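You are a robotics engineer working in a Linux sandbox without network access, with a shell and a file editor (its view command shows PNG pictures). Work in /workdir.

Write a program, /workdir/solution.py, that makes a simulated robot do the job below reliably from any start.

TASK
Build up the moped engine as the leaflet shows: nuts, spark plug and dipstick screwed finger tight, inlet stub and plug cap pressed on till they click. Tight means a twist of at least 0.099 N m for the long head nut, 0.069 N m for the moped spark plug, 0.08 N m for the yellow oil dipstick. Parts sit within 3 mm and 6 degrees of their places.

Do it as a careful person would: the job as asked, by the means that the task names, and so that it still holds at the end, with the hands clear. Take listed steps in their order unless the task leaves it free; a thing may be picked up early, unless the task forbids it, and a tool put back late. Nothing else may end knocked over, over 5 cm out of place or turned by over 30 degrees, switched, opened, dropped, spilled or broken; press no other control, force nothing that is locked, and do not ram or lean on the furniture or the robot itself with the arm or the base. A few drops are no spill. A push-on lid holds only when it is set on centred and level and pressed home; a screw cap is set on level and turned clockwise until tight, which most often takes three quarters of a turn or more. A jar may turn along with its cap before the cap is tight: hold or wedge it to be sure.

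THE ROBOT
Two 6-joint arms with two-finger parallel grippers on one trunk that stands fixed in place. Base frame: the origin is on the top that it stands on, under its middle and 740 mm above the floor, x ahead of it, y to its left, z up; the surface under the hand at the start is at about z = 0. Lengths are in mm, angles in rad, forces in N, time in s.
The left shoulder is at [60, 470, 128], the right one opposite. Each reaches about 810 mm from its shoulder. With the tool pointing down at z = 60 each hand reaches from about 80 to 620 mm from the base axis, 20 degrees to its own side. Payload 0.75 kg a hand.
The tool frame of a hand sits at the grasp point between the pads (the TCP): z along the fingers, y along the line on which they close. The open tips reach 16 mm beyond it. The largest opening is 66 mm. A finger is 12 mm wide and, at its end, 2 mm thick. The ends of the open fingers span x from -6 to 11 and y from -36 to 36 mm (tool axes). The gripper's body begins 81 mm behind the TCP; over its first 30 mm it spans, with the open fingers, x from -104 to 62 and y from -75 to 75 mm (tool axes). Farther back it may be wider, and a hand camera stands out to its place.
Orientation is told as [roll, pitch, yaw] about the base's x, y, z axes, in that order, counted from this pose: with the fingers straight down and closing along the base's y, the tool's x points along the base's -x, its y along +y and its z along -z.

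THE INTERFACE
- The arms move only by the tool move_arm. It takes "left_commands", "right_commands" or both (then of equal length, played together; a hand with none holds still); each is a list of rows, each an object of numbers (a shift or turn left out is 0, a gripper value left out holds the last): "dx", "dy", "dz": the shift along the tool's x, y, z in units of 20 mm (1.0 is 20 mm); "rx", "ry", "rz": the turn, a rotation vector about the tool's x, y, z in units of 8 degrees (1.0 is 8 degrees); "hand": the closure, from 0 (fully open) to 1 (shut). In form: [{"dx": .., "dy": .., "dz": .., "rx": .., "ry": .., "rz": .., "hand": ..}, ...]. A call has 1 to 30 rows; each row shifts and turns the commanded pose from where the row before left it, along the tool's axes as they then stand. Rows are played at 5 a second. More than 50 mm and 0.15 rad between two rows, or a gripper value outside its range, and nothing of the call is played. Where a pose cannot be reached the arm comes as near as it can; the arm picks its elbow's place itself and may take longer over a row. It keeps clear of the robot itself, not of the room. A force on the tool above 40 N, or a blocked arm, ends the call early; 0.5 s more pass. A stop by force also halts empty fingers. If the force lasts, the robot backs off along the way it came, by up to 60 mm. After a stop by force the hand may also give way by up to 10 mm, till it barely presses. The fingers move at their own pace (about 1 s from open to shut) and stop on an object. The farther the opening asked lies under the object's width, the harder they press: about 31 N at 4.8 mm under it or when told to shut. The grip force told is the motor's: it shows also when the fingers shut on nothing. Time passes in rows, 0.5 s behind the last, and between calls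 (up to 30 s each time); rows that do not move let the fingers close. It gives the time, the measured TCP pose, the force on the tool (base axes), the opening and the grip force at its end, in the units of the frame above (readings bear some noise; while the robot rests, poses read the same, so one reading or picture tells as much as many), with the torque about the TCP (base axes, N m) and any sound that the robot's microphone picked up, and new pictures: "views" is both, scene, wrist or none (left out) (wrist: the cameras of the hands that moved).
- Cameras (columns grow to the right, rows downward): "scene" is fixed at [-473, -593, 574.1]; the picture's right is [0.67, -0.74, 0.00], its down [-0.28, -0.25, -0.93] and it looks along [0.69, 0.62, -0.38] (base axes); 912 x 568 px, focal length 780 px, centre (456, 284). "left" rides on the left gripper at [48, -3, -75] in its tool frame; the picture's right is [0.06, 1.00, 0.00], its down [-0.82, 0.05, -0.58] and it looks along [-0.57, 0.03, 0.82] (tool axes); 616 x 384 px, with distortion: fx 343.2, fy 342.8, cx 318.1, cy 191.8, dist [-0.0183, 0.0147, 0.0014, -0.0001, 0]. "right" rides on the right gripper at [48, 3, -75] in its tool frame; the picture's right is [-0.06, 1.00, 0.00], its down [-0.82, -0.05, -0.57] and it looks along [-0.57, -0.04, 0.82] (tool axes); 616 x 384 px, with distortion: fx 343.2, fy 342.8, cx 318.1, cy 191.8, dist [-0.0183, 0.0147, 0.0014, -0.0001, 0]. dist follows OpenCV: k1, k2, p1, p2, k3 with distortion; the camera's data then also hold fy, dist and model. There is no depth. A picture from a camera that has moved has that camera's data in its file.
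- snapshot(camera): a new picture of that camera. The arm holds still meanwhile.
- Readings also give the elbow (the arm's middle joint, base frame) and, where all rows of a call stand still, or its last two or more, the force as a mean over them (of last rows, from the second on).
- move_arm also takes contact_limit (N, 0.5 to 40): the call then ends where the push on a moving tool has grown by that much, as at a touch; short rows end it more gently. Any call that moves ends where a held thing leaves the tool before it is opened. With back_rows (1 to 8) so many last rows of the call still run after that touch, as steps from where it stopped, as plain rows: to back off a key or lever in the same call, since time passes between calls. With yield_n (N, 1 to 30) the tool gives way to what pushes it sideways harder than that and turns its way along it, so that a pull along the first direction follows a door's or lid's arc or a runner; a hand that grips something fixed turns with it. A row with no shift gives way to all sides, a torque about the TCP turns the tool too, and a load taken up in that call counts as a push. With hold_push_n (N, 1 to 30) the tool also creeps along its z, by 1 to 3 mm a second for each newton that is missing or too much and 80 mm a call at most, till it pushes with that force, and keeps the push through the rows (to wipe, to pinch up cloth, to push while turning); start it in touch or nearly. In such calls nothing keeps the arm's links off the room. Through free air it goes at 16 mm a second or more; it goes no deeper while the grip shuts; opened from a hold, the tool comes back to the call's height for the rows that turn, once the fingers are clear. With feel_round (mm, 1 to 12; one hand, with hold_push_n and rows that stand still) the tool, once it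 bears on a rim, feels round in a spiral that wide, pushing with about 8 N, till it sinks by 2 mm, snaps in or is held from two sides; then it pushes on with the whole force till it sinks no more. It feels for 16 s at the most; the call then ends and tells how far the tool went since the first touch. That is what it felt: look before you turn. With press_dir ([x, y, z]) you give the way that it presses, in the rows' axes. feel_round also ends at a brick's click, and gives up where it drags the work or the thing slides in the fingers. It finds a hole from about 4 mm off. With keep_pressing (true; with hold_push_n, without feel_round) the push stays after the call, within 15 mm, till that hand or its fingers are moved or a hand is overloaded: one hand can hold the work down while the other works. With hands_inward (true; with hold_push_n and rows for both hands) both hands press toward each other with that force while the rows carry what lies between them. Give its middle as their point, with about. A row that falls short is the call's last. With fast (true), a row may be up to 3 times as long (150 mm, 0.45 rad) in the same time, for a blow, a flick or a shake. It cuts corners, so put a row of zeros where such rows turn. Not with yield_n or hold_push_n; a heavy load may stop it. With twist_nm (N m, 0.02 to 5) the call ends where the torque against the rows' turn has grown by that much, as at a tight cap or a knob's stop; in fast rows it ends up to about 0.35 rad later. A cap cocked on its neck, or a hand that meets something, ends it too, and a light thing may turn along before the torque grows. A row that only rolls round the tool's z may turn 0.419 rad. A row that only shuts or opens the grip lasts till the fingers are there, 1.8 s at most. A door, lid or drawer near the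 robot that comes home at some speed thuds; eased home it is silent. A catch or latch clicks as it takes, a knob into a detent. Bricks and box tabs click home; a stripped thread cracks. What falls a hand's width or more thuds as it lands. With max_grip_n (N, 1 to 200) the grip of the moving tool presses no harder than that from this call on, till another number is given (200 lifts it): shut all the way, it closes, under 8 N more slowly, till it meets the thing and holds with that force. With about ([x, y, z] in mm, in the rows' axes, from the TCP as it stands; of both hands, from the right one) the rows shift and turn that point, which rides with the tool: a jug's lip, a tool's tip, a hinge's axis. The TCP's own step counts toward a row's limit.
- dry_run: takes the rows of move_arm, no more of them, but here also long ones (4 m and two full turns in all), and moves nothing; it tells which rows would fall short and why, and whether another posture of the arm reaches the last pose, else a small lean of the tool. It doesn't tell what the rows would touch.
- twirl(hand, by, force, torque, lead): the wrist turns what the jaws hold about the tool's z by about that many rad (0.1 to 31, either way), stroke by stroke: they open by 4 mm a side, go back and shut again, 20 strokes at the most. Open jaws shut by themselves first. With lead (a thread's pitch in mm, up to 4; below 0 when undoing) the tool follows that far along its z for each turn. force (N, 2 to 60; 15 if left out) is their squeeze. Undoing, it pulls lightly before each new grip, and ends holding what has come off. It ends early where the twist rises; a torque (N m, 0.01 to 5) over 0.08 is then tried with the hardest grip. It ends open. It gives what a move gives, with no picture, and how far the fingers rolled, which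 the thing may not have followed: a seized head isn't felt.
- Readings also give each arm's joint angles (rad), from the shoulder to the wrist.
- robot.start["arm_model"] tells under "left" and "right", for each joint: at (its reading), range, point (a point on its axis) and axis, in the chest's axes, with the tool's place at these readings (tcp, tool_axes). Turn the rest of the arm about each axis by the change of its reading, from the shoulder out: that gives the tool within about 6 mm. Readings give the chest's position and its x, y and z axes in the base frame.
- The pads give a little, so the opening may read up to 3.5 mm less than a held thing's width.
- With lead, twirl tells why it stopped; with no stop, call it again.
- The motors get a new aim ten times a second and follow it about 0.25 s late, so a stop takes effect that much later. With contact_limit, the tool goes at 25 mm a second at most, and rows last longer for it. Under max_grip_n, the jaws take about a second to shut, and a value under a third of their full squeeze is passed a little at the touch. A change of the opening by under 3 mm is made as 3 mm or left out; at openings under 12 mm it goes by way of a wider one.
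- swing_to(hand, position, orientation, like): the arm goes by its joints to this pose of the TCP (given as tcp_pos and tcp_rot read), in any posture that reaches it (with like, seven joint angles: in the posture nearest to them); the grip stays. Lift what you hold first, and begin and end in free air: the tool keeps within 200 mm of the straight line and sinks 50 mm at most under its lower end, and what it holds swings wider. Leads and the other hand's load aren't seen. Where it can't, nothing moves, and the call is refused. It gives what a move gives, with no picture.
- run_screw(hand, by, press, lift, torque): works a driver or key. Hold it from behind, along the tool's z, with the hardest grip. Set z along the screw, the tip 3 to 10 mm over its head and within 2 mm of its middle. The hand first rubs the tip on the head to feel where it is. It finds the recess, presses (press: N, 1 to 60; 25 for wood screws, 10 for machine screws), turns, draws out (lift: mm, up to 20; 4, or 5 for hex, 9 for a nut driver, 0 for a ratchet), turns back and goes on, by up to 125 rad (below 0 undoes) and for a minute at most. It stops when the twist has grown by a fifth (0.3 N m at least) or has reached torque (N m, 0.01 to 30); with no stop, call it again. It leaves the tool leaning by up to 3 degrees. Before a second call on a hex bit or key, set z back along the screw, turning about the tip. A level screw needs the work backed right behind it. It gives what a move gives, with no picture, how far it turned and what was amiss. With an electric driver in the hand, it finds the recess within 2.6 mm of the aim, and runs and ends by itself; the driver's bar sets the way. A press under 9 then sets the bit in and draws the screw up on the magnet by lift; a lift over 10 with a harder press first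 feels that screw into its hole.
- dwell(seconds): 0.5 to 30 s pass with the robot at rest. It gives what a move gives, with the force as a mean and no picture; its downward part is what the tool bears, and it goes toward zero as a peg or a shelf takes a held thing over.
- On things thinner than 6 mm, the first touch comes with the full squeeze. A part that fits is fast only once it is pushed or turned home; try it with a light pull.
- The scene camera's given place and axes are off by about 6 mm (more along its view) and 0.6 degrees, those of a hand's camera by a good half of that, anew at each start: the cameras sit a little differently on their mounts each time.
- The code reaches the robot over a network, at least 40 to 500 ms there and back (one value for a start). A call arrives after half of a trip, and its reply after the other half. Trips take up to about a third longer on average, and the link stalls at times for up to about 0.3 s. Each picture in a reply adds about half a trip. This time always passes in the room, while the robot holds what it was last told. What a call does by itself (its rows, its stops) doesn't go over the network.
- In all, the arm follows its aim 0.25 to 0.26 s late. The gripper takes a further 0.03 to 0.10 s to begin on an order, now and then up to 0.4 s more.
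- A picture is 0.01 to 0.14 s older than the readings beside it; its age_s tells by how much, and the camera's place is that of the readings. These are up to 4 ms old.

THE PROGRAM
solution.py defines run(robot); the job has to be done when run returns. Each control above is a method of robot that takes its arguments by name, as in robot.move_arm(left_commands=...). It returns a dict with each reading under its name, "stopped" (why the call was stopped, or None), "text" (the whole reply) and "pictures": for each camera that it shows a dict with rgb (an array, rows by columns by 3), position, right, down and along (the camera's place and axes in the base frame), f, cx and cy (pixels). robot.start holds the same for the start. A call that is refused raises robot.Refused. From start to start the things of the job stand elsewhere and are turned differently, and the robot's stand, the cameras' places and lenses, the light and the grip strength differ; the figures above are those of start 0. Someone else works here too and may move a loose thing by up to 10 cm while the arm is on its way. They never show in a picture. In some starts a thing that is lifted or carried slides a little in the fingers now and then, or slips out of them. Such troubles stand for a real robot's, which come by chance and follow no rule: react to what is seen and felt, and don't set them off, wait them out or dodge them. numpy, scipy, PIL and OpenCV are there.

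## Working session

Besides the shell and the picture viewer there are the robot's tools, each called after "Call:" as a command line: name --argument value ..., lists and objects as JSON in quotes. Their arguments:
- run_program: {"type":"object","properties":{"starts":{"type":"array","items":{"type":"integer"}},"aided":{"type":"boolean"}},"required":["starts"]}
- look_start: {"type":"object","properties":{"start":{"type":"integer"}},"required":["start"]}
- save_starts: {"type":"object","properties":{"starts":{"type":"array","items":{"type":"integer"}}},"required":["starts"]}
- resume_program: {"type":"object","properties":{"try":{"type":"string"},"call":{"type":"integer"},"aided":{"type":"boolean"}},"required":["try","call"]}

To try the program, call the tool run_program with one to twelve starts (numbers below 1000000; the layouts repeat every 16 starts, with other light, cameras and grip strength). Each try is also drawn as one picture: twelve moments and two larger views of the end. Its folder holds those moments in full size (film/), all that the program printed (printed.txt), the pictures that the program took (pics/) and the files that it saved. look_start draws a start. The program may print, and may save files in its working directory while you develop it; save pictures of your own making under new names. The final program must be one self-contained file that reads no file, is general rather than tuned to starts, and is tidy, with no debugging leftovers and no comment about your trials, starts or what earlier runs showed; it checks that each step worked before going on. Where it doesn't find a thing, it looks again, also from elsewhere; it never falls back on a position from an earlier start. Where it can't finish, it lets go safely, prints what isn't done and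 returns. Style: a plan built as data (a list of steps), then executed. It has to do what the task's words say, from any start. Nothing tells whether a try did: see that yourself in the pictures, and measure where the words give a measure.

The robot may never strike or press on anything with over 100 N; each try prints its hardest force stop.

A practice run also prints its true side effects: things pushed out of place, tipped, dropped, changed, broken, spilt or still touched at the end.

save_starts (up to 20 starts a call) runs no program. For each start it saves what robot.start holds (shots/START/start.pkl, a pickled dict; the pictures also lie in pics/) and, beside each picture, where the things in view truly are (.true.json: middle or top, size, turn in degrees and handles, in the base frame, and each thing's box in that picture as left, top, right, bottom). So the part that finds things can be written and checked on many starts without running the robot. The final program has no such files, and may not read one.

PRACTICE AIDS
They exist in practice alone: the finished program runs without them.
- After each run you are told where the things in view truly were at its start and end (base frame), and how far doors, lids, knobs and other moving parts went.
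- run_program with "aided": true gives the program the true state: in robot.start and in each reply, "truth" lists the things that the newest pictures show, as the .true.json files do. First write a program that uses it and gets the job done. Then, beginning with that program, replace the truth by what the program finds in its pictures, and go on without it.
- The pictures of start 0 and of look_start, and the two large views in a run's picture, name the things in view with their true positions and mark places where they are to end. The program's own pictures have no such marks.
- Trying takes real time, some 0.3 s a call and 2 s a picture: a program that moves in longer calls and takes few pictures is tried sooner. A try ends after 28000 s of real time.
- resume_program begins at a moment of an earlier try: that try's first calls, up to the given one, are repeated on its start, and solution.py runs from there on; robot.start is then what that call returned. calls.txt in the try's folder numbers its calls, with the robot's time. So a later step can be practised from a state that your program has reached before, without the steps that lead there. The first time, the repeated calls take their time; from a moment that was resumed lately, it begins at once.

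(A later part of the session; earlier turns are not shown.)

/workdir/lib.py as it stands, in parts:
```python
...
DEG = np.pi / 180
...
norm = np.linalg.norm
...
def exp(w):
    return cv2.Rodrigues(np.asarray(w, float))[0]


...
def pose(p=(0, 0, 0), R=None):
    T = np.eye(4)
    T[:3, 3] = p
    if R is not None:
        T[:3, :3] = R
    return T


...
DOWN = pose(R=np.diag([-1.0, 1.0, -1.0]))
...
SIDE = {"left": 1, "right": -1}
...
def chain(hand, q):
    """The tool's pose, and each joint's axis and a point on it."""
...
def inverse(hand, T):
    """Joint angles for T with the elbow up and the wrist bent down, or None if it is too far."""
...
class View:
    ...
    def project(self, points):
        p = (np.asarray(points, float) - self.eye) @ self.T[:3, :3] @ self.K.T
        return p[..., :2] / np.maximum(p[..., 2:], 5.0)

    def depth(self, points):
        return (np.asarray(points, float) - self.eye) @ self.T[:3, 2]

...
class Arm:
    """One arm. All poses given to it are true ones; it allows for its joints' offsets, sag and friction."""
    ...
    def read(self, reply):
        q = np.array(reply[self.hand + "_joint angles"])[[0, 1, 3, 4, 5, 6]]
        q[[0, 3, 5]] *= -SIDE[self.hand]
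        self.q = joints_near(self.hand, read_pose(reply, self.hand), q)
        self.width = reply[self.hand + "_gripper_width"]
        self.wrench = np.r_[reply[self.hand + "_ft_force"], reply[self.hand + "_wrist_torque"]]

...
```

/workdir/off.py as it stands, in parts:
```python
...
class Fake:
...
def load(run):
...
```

View /tmp/m.png

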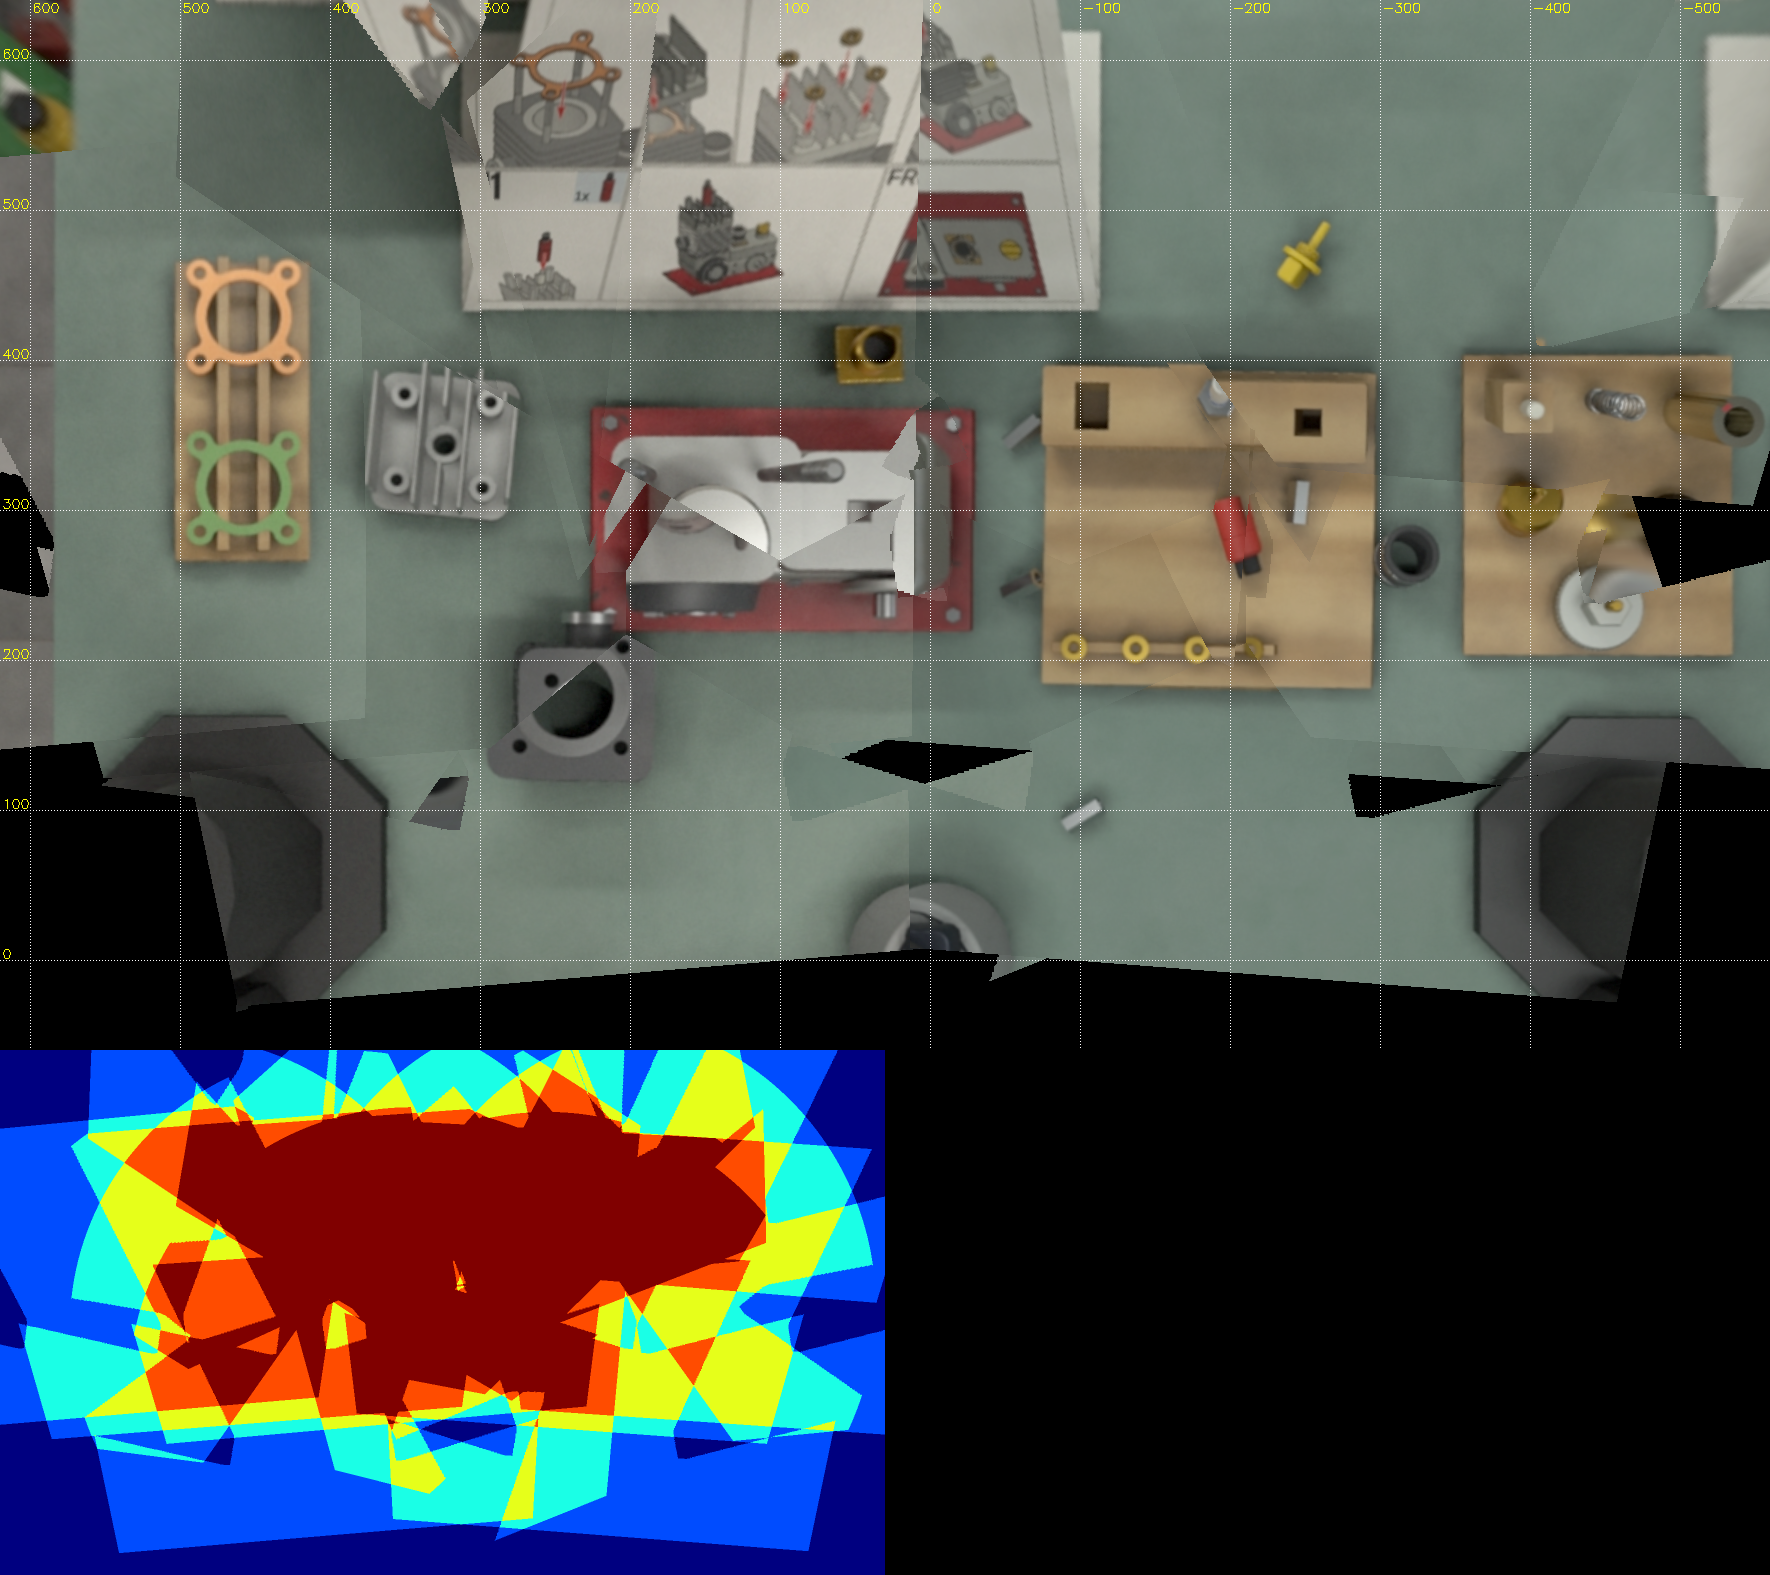

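```bash
cd /workdir; echo $PYTHONPATH; cat > an8.py <<'E'
from off import *
import sys
def series(run):
    log=pickle.load(open(f'/workdir/runs/{run}/log.pkl','rb'))
    r=Fake(log[0][2]); arms={}
    for h in SIDE: arms[h]=Arm(r,h,arms)
    out=[]
    for n,kw,rep in log[1:]:
        q0={h:a.q.copy() for h,a in arms.items()}
        for a in arms.values(): a.read(rep)
        if n=='swing_to':
            a=arms[kw['hand']]; a.aim=pose(kw['position'],Rotation.from_euler('xyz',kw['orientation']).as_matrix())@DOWN
        if n=='move_arm':
            h='left' if 'left_commands' in kw else 'right'; a=arms[h]; Q=[]
            for row in kw[h+'_commands']:
                a.aim=a.aim@pose(np.array([row['dx'],row['dy'],row['dz']])*20,exp(np.array([row['rx'],row['ry'],row['rz']])*8*DEG)); Q.append(inverse(h,a.aim))
            out.append((h,q0[h],np.array(Q),a.q.copy(),rep['clock'],a.wrench.copy()))
    return out
if __name__=='__main__':
    for h,q0,Q,q,t,w in series(sys.argv[1]):
        if len(Q)<6: continue
        print(h[0],len(Q),t,'q',q.round(2),'hold-q',((Q[-2]-q)*1e3).round(0),'last steps',((Q[-4]-Q[-6])*1e3).round(0), 'F',w[:3])
E
python3 an8.py 011_start0
```

```text
l 8 6.2 q [ 0.04 -0.33  1.84  0.02  1.98  0.04] hold-q [9. 0. 0. 2. 0. 6.] last steps [140.  42.  19.   7.  56. 141.] F [-1.2 -0.2 -1.4]
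l 13 9.9 q [-0.36 -0.35  1.79 -0.09  1.47  0.34] hold-q [-10.  -7.   1.  -1. -10.  -0.] last steps [-31.   3.  17. -16. -77.  58.] F [-0.3 -0.8 -0.5]
l 11 13.0 q [-0.58  0.16  1.25  0.17  1.94  0.69] hold-q [ -7.  -3. -16.   4.  -2.   5.] last steps [ -34.  105. -117.   52.  100.   80.] F [-2.7  1.1 -1.9]
l 17 17.4 q [-0.58 -0.17  1.65 -0.2   1.94 -0.63] hold-q [ -4. -15.  -0.  -6.  -1.  -4.] last steps [ -1. -22.  28. -28.   1. -98.] F [-0.7 -0.4  0.2]
l 13 21.0 q [-1.02 -0.46  1.96 -0.04  1.89 -0.16] hold-q [-15. -13.   0.   3.  -1.   0.] last steps [-91. -40.  40.  19.  -5.  49.] F [ 0.9 -0.9 -0.4]
l 12 24.3 q [-1.06 -0.16  1.71 -0.39  1.8  -1.1 ] hold-q [ -7.  -2. -18.  -6.   2.  -6.] last steps [  -3.   38.  -33.  -43.   -9. -118.] F [-0.7  0.9 -0.8]
l 16 28.5 q [-1.31  0.2   1.27 -0.06  2.01 -0.19] hold-q [ -4.  -6. -12.   1.  -2.   6.] last steps [-18.  31. -39.  29.  20.  84.] F [-1.2  2.6 -0.8]
l 17 32.9 q [-0.92  0.26  1.09 -0.3   1.99 -1.02] hold-q [  9. -13.  -5.  -8.  -4.  -2.] last steps [ 30.   9. -19. -22.  -3. -75.] F [ 0.5 -0.3  0.4]
l 10 35.8 q [-0.82  0.4   0.86 -0.03  2.02 -0.22] hold-q [  8.  -5. -21.  -3.   3.   5.] last steps [ 18.  36. -58.  53.   9. 156.] F [0.1 1.3 0. ]
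l 16 40.0 q [-1.26  0.22  1.12  0.35  1.8  -1.52] hold-q [ -7. -26.   2.   3.  -4.  -5.] last steps [ -47.  -15.   25.   40.  -24. -137.] F [ 0.7 -0.1  0.3]
l 10 42.9 q [-0.89  0.03  1.36  0.09  1.76 -1.75] hold-q [ 10. -26.   2.  -5.  -2.  -1.] last steps [ 83. -30.  39. -53.  -8. -35.] F [ 0.4 -0.5  0.2]
l 30 49.9 q [-0.65  0.03  1.36 -0.    1.74  0.74] hold-q [ 10. -11.  -6.  -4.  -6.  10.] last steps [ 12.   1.  -0.  -4.  -1. 122.] F [-1.8  0.5 -2.9]
l 19 55.6 q [-0.32 -0.45  1.79  0.    1.79 -0.32] hold-q [  8. -12.  -1.  -0.   4.  -2.] last steps [ 33. -25.  17.   0.   9. -56.] F [1.5 0.4 0.9]
r 8 58.1 q [ 0.5  -0.22  1.78  0.17  1.89  0.53] hold-q [ -0.   3. -23.   6.   3.  -2.] last steps [ 61.  82. -12.  60.  32.  72.] F [-2.3 -1.3 -1.1]
r 10 61.1 q [0.37 0.38 1.08 0.14 2.01 0.42] hold-q [ -7. -13.  -0.  -3.  -7.  -6.] last steps [ -17.  130. -180.   -2.   52.   -9.] F [ 0.5 -0.6 -0.2]
r 15 65.0 q [ 0.65 -0.21  1.72  0.06  1.37 -0.23] hold-q [  5. -21.  -1.  -3.  -7.  -3.] last steps [ 34. -53.  52.  -9. -60. -61.] F [ 0.1  0.  -0.2]
r 9 67.9 q [ 0.76  0.41  0.92 -0.05  1.98 -0.31] hold-q [  8. -11. -12.  -6.  -3.  -0.] last steps [  23.  185. -266.  -29.  192.  -26.] F [-2.2 -2.2 -1.5]
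r 10 70.9 q [0.82 0.45 0.83 0.07 2.02 0.41] hold-q [  7.  -9. -12.   3.   1.   6.] last steps [ 13.  10. -20.  24.   8. 142.] F [0.4 0.1 0.8]
r 9 73.6 q [0.94 0.29 1.09 0.29 1.96 1.03] hold-q [ -1. -29.  -2.   8.   3.   0.] last steps [ 32. -34.  54.  60. -10. 164.] F [ 1.3  2.2 -0.1]
r 17 78.0 q [1.3  0.2  1.28 0.06 2.01 0.19] hold-q [  3. -26.  -3.  -2.   1.  -4.] last steps [ 35.  -4.  12. -19.   4. -70.] F [-0.3 -0.5 -0.5]
r 16 82.2 q [ 1.1  -0.07  1.6   0.4   1.8   1.14] hold-q [ -8. -25.   3.   6.  -1.   4.] last steps [-20. -24.  30.  28. -19.  81.] F [ 0.9  0.4 -0.5]
r 12 85.5 q [ 1.03 -0.46  1.96  0.04  1.89  0.17] hold-q [ -5. -14.   0.  -1.   2.  -4.] last steps [ -12.  -47.   41.  -46.   16. -127.] F [0.3 1.1 0.3]
r 13 89.1 q [ 1.24  0.09  1.31 -0.3   1.59  1.03] hold-q [  3.  -2. -16.  -4.  -7.   5.] last steps [ 10.  70. -90. -42. -38.  92.] F [ 0.1 -2.2 -1.7]
r 21 94.2 q [ 0.85  0.02  1.45 -0.    1.68 -0.72] hold-q [-12. -25.   0.   8.  -2. -14.] last steps [ -29.   -3.    9.   19.    4. -116.] F [-0.3 -0.8  0. ]
r 30 101.2 q [ 0.83  0.09  1.35 -0.09  1.71  1.69] hold-q [ -8.  -8. -13.  -2.  -3. -10.] last steps [ -1.   5.  -7.  -6.   2. 180.] F [-2.3 -2.2 -1. ]
r 13 106.1 q [ 0.33 -0.45  1.79  0.    1.78  0.32] hold-q [-14. -10.  -6.   6.   4. -14.] last steps [-121.  -64.   35.   14.   27. -256.] F [-1.4  0.4 -0.9]
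```

```bash
cd /workdir; cat > an9.py <<'E'
from an8 import *
RUNS=[f'011_start{i}' for i in range(8)]+[f'012_start{i}' for i in range(8,16)]
def grav(h,q):
    T,ax,pt=chain(h,q)
    ms=[(0.8,(pt[1]+pt[2])/2,1),(0.6,(pt[2]+pt[4])/2,3),(0.9,pt[4]+T[:3,2]*80,5)]
    return np.array([sum(m*9.81*np.dot(ax[j],np.cross(c-pt[j],-Z))/1000 for m,c,k in ms if j<=k) for j in range(6)])
res={j:[] for j in range(6)}
for run in RUNS:
    S=series(run)
    for hand in SIDE:
        D=[(Q[-2]-q,np.sign(Q[-4]-Q[-6])*(abs(Q[-4]-Q[-6])>8e-3),grav(h,q)) for h,q0,Q,q,t,w in S if h==hand and 6<=len(Q)<30]
        e,s,g=map(np.array,zip(*D))
        for j in range(6):
            ok=s[:,j]!=0
            A=np.c_[g[:,j] if j in(1,2,4) else np.ones(len(g)),s[:,j]][ok]; x=np.linalg.lstsq(A,e[ok,j]*1e3,rcond=None)[0]
            B=np.c_[np.ones(len(g)),s[:,j]][ok]; y=np.linalg.lstsq(B,e[ok,j]*1e3,rcond=None)[0]
            res[j].append([*x,(A@x-e[ok,j]*1e3).std(),(B@y-e[ok,j]*1e3).std(),g[:,j].mean(),g[:,j].std()])
for j in res: print(j,np.mean(res[j],0),np.std(res[j],0))
E
python3 an9.py
```

```text
0 [-0.    5.61  2.27  2.27  0.    0.  ] [1.22 1.13 0.65 0.65 0.   0.  ]
1 [-2.73  9.06  3.12  5.33  4.4   1.59] [0.28 1.17 0.81 0.96 0.25 0.03]
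2 [-2.85  8.31  3.57  3.57  3.39  0.12] [0.45 1.61 0.87 0.86 0.01 0.01]
3 [ 0.04  3.73  2.16  2.16 -0.01  0.12] [1.03 0.78 0.53 0.53 0.04 0.01]
4 [-9.28  2.68  2.51  2.91 -0.09  0.12] [9.53 1.66 0.72 0.7  0.01 0.01]
5 [ 0.25  5.02  2.53  2.53 -0.    0.  ] [1.36 0.98 0.74 0.74 0.   0.  ]
```

```bash
cd /workdir; cat > an10.py <<'E'
from off import *
import sys
RUNS=[f'011_start{i}' for i in range(8)]+[f'012_start{i}' for i in range(8,16)]
def med(views,z,x=(-20,580),y=(-480,640),s=0.8):
    xs=np.arange(x[1],x[0],-1/s); ys=np.arange(y[1],y[0],-1/s)
    P=np.stack(np.broadcast_arrays(xs[:,None],ys[None,:],z),-1).astype(float)
    S=[];D=[]
    for v in views:
        uv=v.project(P).astype(np.float32); ok=(cv2.remap(v.free,uv,None,cv2.INTER_NEAREST)>0)&(v.depth(P)>20)
        d=norm(P-v.eye,axis=-1); D.append(np.where(ok,d*d/(v.eye[2]-z),1e9).astype(np.float32)); S.append(cv2.remap(v.rgb,uv,None,cv2.INTER_LINEAR))
    D=np.array(D);S=np.array(S); k=np.argsort(D,0)[:5]
    S=np.take_along_axis(S,k[...,None],0).astype(np.float32); S[np.take_along_axis(D,k,0)>1e8]=np.nan
    return (255*(np.nan_to_num(np.nanmedian(S,0))/255)**.75).astype(np.uint8)
if __name__=='__main__':
    ims=[med(list(load(RUNS[int(i)])[0].values()),10) for i in sys.argv[1:]]
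    cv2.imwrite('/tmp/m.png',np.vstack([np.hstack(ims[i:i+2]) for i in range(0,len(ims),2)])[:,:,::-1])
E
time python3 an10.py 0 2 3 4 5 6 2>/dev/null
```

```text
real	0m7.686s
user	0m7.304s
sys	0m0.502s
```

View /tmp/m.png

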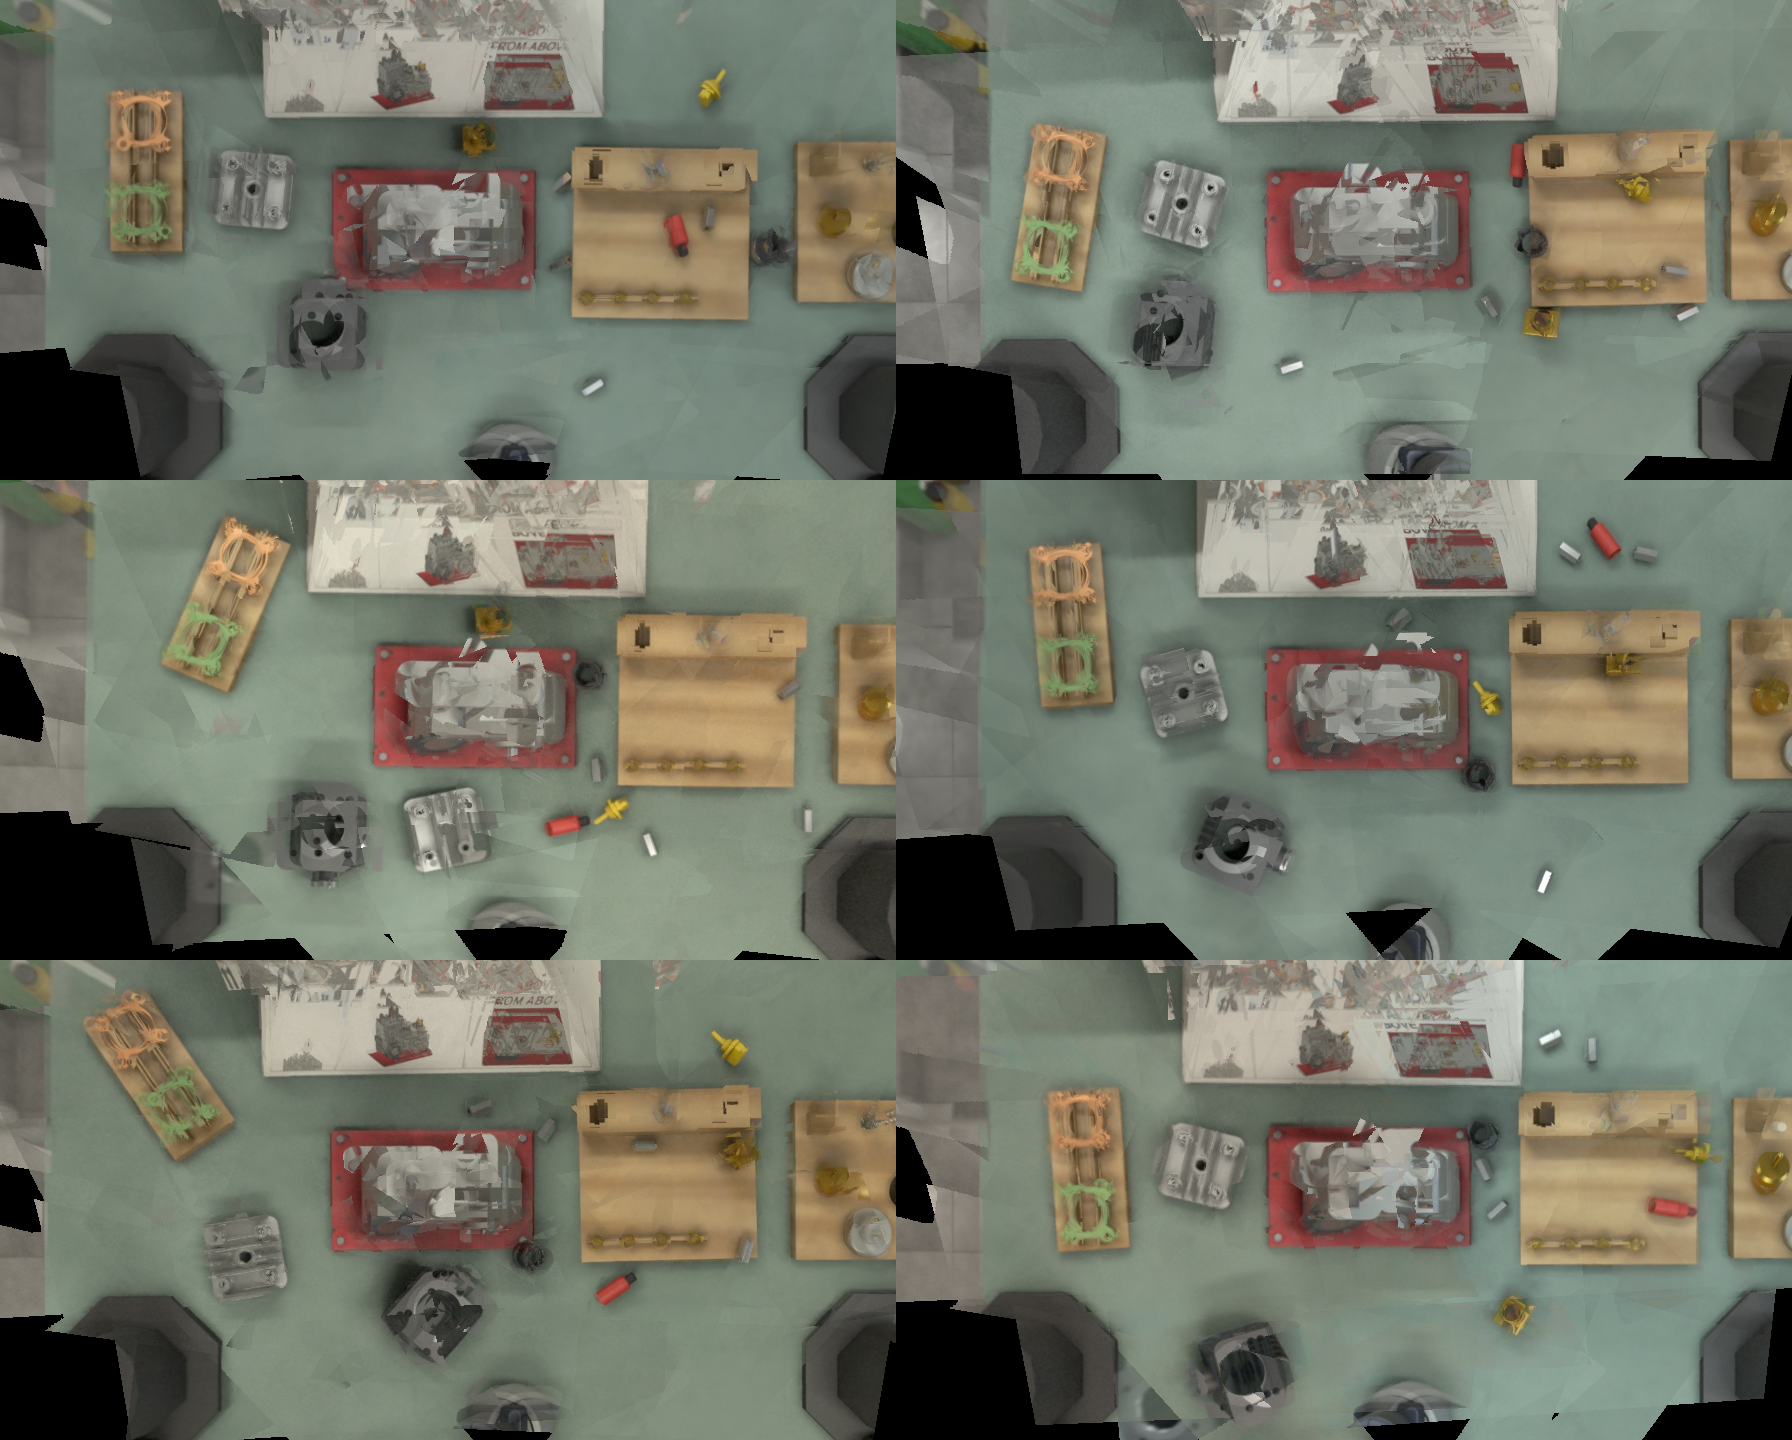

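```bash
cd /workdir; cat > /tmp/a.py <<'E'
from off import *
RUNS=[f'011_start{i}' for i in range(8)]+[f'012_start{i}' for i in range(8,16)]
tiles=[]
for k in (0,3,6,9,12,14):
    V=list(load(RUNS[k])[0].values())
    for hand in SIDE:
        H=np.zeros((300,300)); C=np.zeros((300,300,3)); meds=[]
        for v in V:
            if v.arm.hand!=hand: continue
            rgb=cv2.GaussianBlur(v.rgb.astype(np.float32),(0,0),1.0); L=np.log(rgb+8); u=L[...,0]-L[...,1]; w=L[...,2]-L[...,1]
            m=(v.free>0)&(rgb.max(-1)>25)
            t=m&(u<-0.06)&(u>-0.3)&(abs(w)<0.2); meds.append([np.median(u[t]),np.median(w[t]),np.median(rgb[...,1][t]),t.mean()])
            i=np.clip(((0.3-w[m])*170).astype(int),0,299); j=np.clip(((u[m]+0.45)*170).astype(int),0,299)
            np.add.at(H,(i,j),1); np.add.at(C,(i,j),rgb[m])
        meds=np.array(meds); print(k,hand,meds.mean(0),meds.std(0).round(3),meds[:,2].round())
        im=C/np.maximum(H,1)[...,None]; im=im/np.maximum(im.max(-1,keepdims=True),1)*np.clip(np.log1p(H)/7,0,1)[...,None]*255
        im[51]=60; im[:,76]=60; tiles.append(im.astype(np.uint8))
cv2.imwrite('/tmp/m.png',np.vstack([np.hstack(tiles[i:i+4]) for i in range(0,12,4)])[:,:,::-1])
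E
python3 /tmp/a.py
```

```text
0 left [-0.14 -0.12 90.22  0.27] [ 0.    0.   13.93  0.09] [ 99.  73.  68.  97. 101. 106. 109. 101.  73.  74.  90.  93.]
0 right [ -0.17  -0.1  102.29   0.32] [0.   0.   4.66 0.06] [ 96.  98. 100. 100.  99. 103. 101. 115. 104. 107. 103. 102.]
3 left [ -0.13  -0.16 116.7    0.28] [0.   0.   9.99 0.09] [132. 106. 109. 125. 118. 124. 130. 113.  99. 117. 121. 105.]
3 right [ -0.11  -0.18 114.79   0.27] [0.   0.   5.16 0.06] [110. 115. 120. 113. 104. 107. 118. 120. 122. 114. 118. 115.]
6 left [ -0.1   -0.15 100.91   0.27] [ 0.    0.   10.18  0.09] [113. 107.  90. 107. 107. 109. 111. 108.  86.  92.  97.  83.]
6 right [ -0.2   -0.09 122.37   0.32] [0.   0.   5.91 0.06] [115. 127. 119. 122. 124. 124. 115. 130. 119. 135. 116. 121.]
9 left [-0.14 -0.11 96.1   0.25] [ 0.    0.   10.99  0.09] [108.  70.  92.  99. 100. 106. 107. 102. 105.  89.  91.  84.]
9 right [-0.13 -0.12 98.55  0.32] [0.   0.   5.96 0.04] [ 90.  93. 107.  94.  95.  95.  91. 102. 105. 105. 104. 104.]
12 left [-0.15 -0.13 92.35  0.27] [ 0.    0.   11.89  0.08] [100.  62.  85.  94. 104. 100. 107.  93.  79.  93.  89. 101.]
12 right [nan nan nan  0.] [ nan  nan  nan 0.01] [71. 47. 39. nan nan nan nan nan 50. 46. nan 49.]
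14 left [ -0.14  -0.13 104.5    0.26] [ 0.    0.   12.71  0.09] [121.  77.  93. 116. 117. 112. 114.  98.  92. 113. 102.  99.]
14 right [ -0.08  -0.15 123.24   0.31] [0.   0.   4.96 0.05] [118. 119. 123. 132. 114. 125. 124. 130. 127. 120. 125. 122.]
numpy/_core/fromnumeric.py:3860: RuntimeWarning: Mean of empty slice.
  return _methods._mean(a, axis=axis, dtype=dtype,
numpy/_core/_methods.py:144: RuntimeWarning: invalid value encountered in divide
  ret = ret.dtype.type(ret / rcount)
```

View /tmp/m.png

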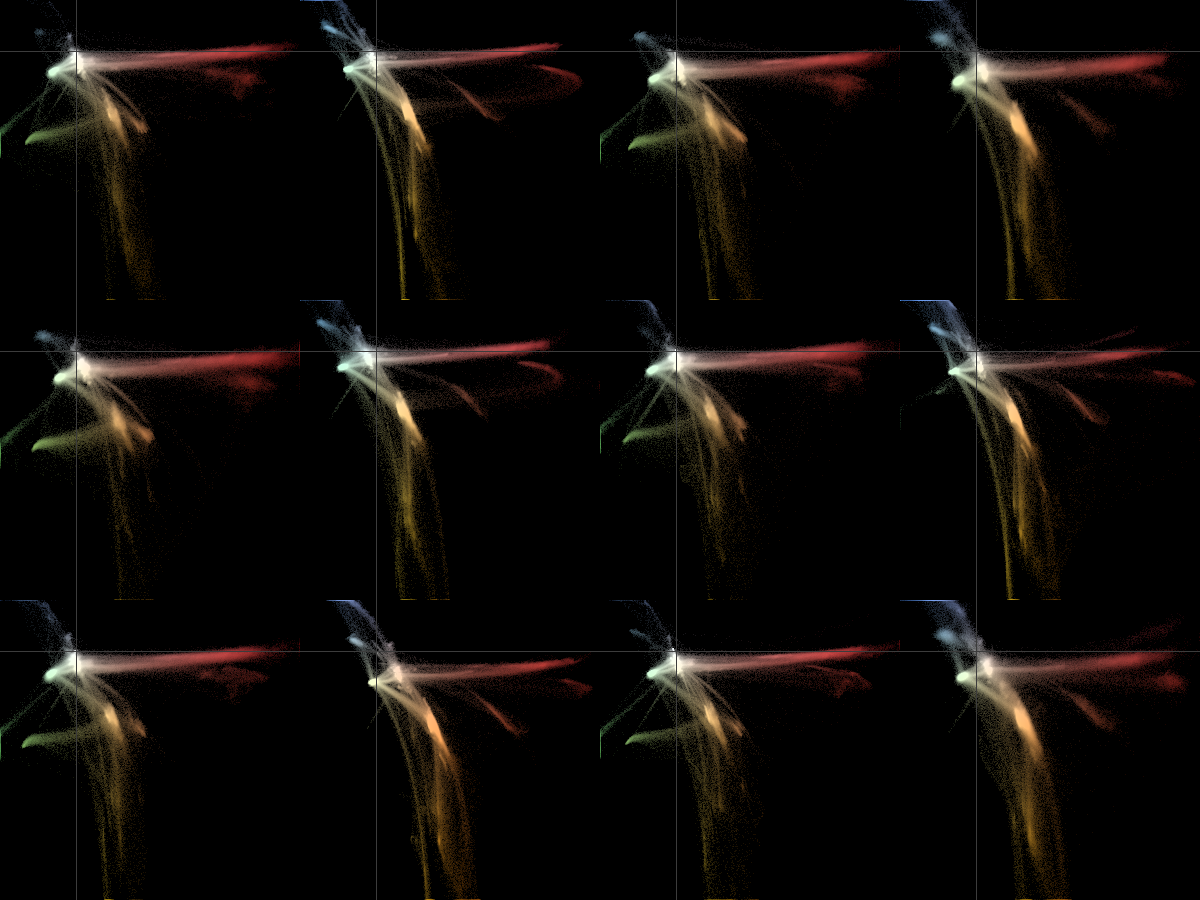

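```bash
cd /workdir; cat > /tmp/a.py <<'E'
from off import *
V,log=load('012_start14')
ks=sorted(V); print(ks)
ims=[(255*(V[k].rgb[::-1,::-1]/255.)**.75).astype(np.uint8) for k in (ks[12],ks[13],ks[21],ks[23],ks[20],ks[0])]
ims=[cv2.resize(i,None,fx=1.5,fy=1.5,interpolation=cv2.INTER_CUBIC) for i in ims]
cv2.imwrite('/tmp/m.png',np.vstack([np.hstack(ims[i:i+2]) for i in range(0,6,2)])[:,:,::-1])
E
python3 /tmp/a.py
```

```text
[3, 4, 5, 6, 7, 8, 9, 10, 11, 12, 13, 15, 17, 18, 19, 20, 21, 22, 23, 24, 25, 26, 27, 29]
```

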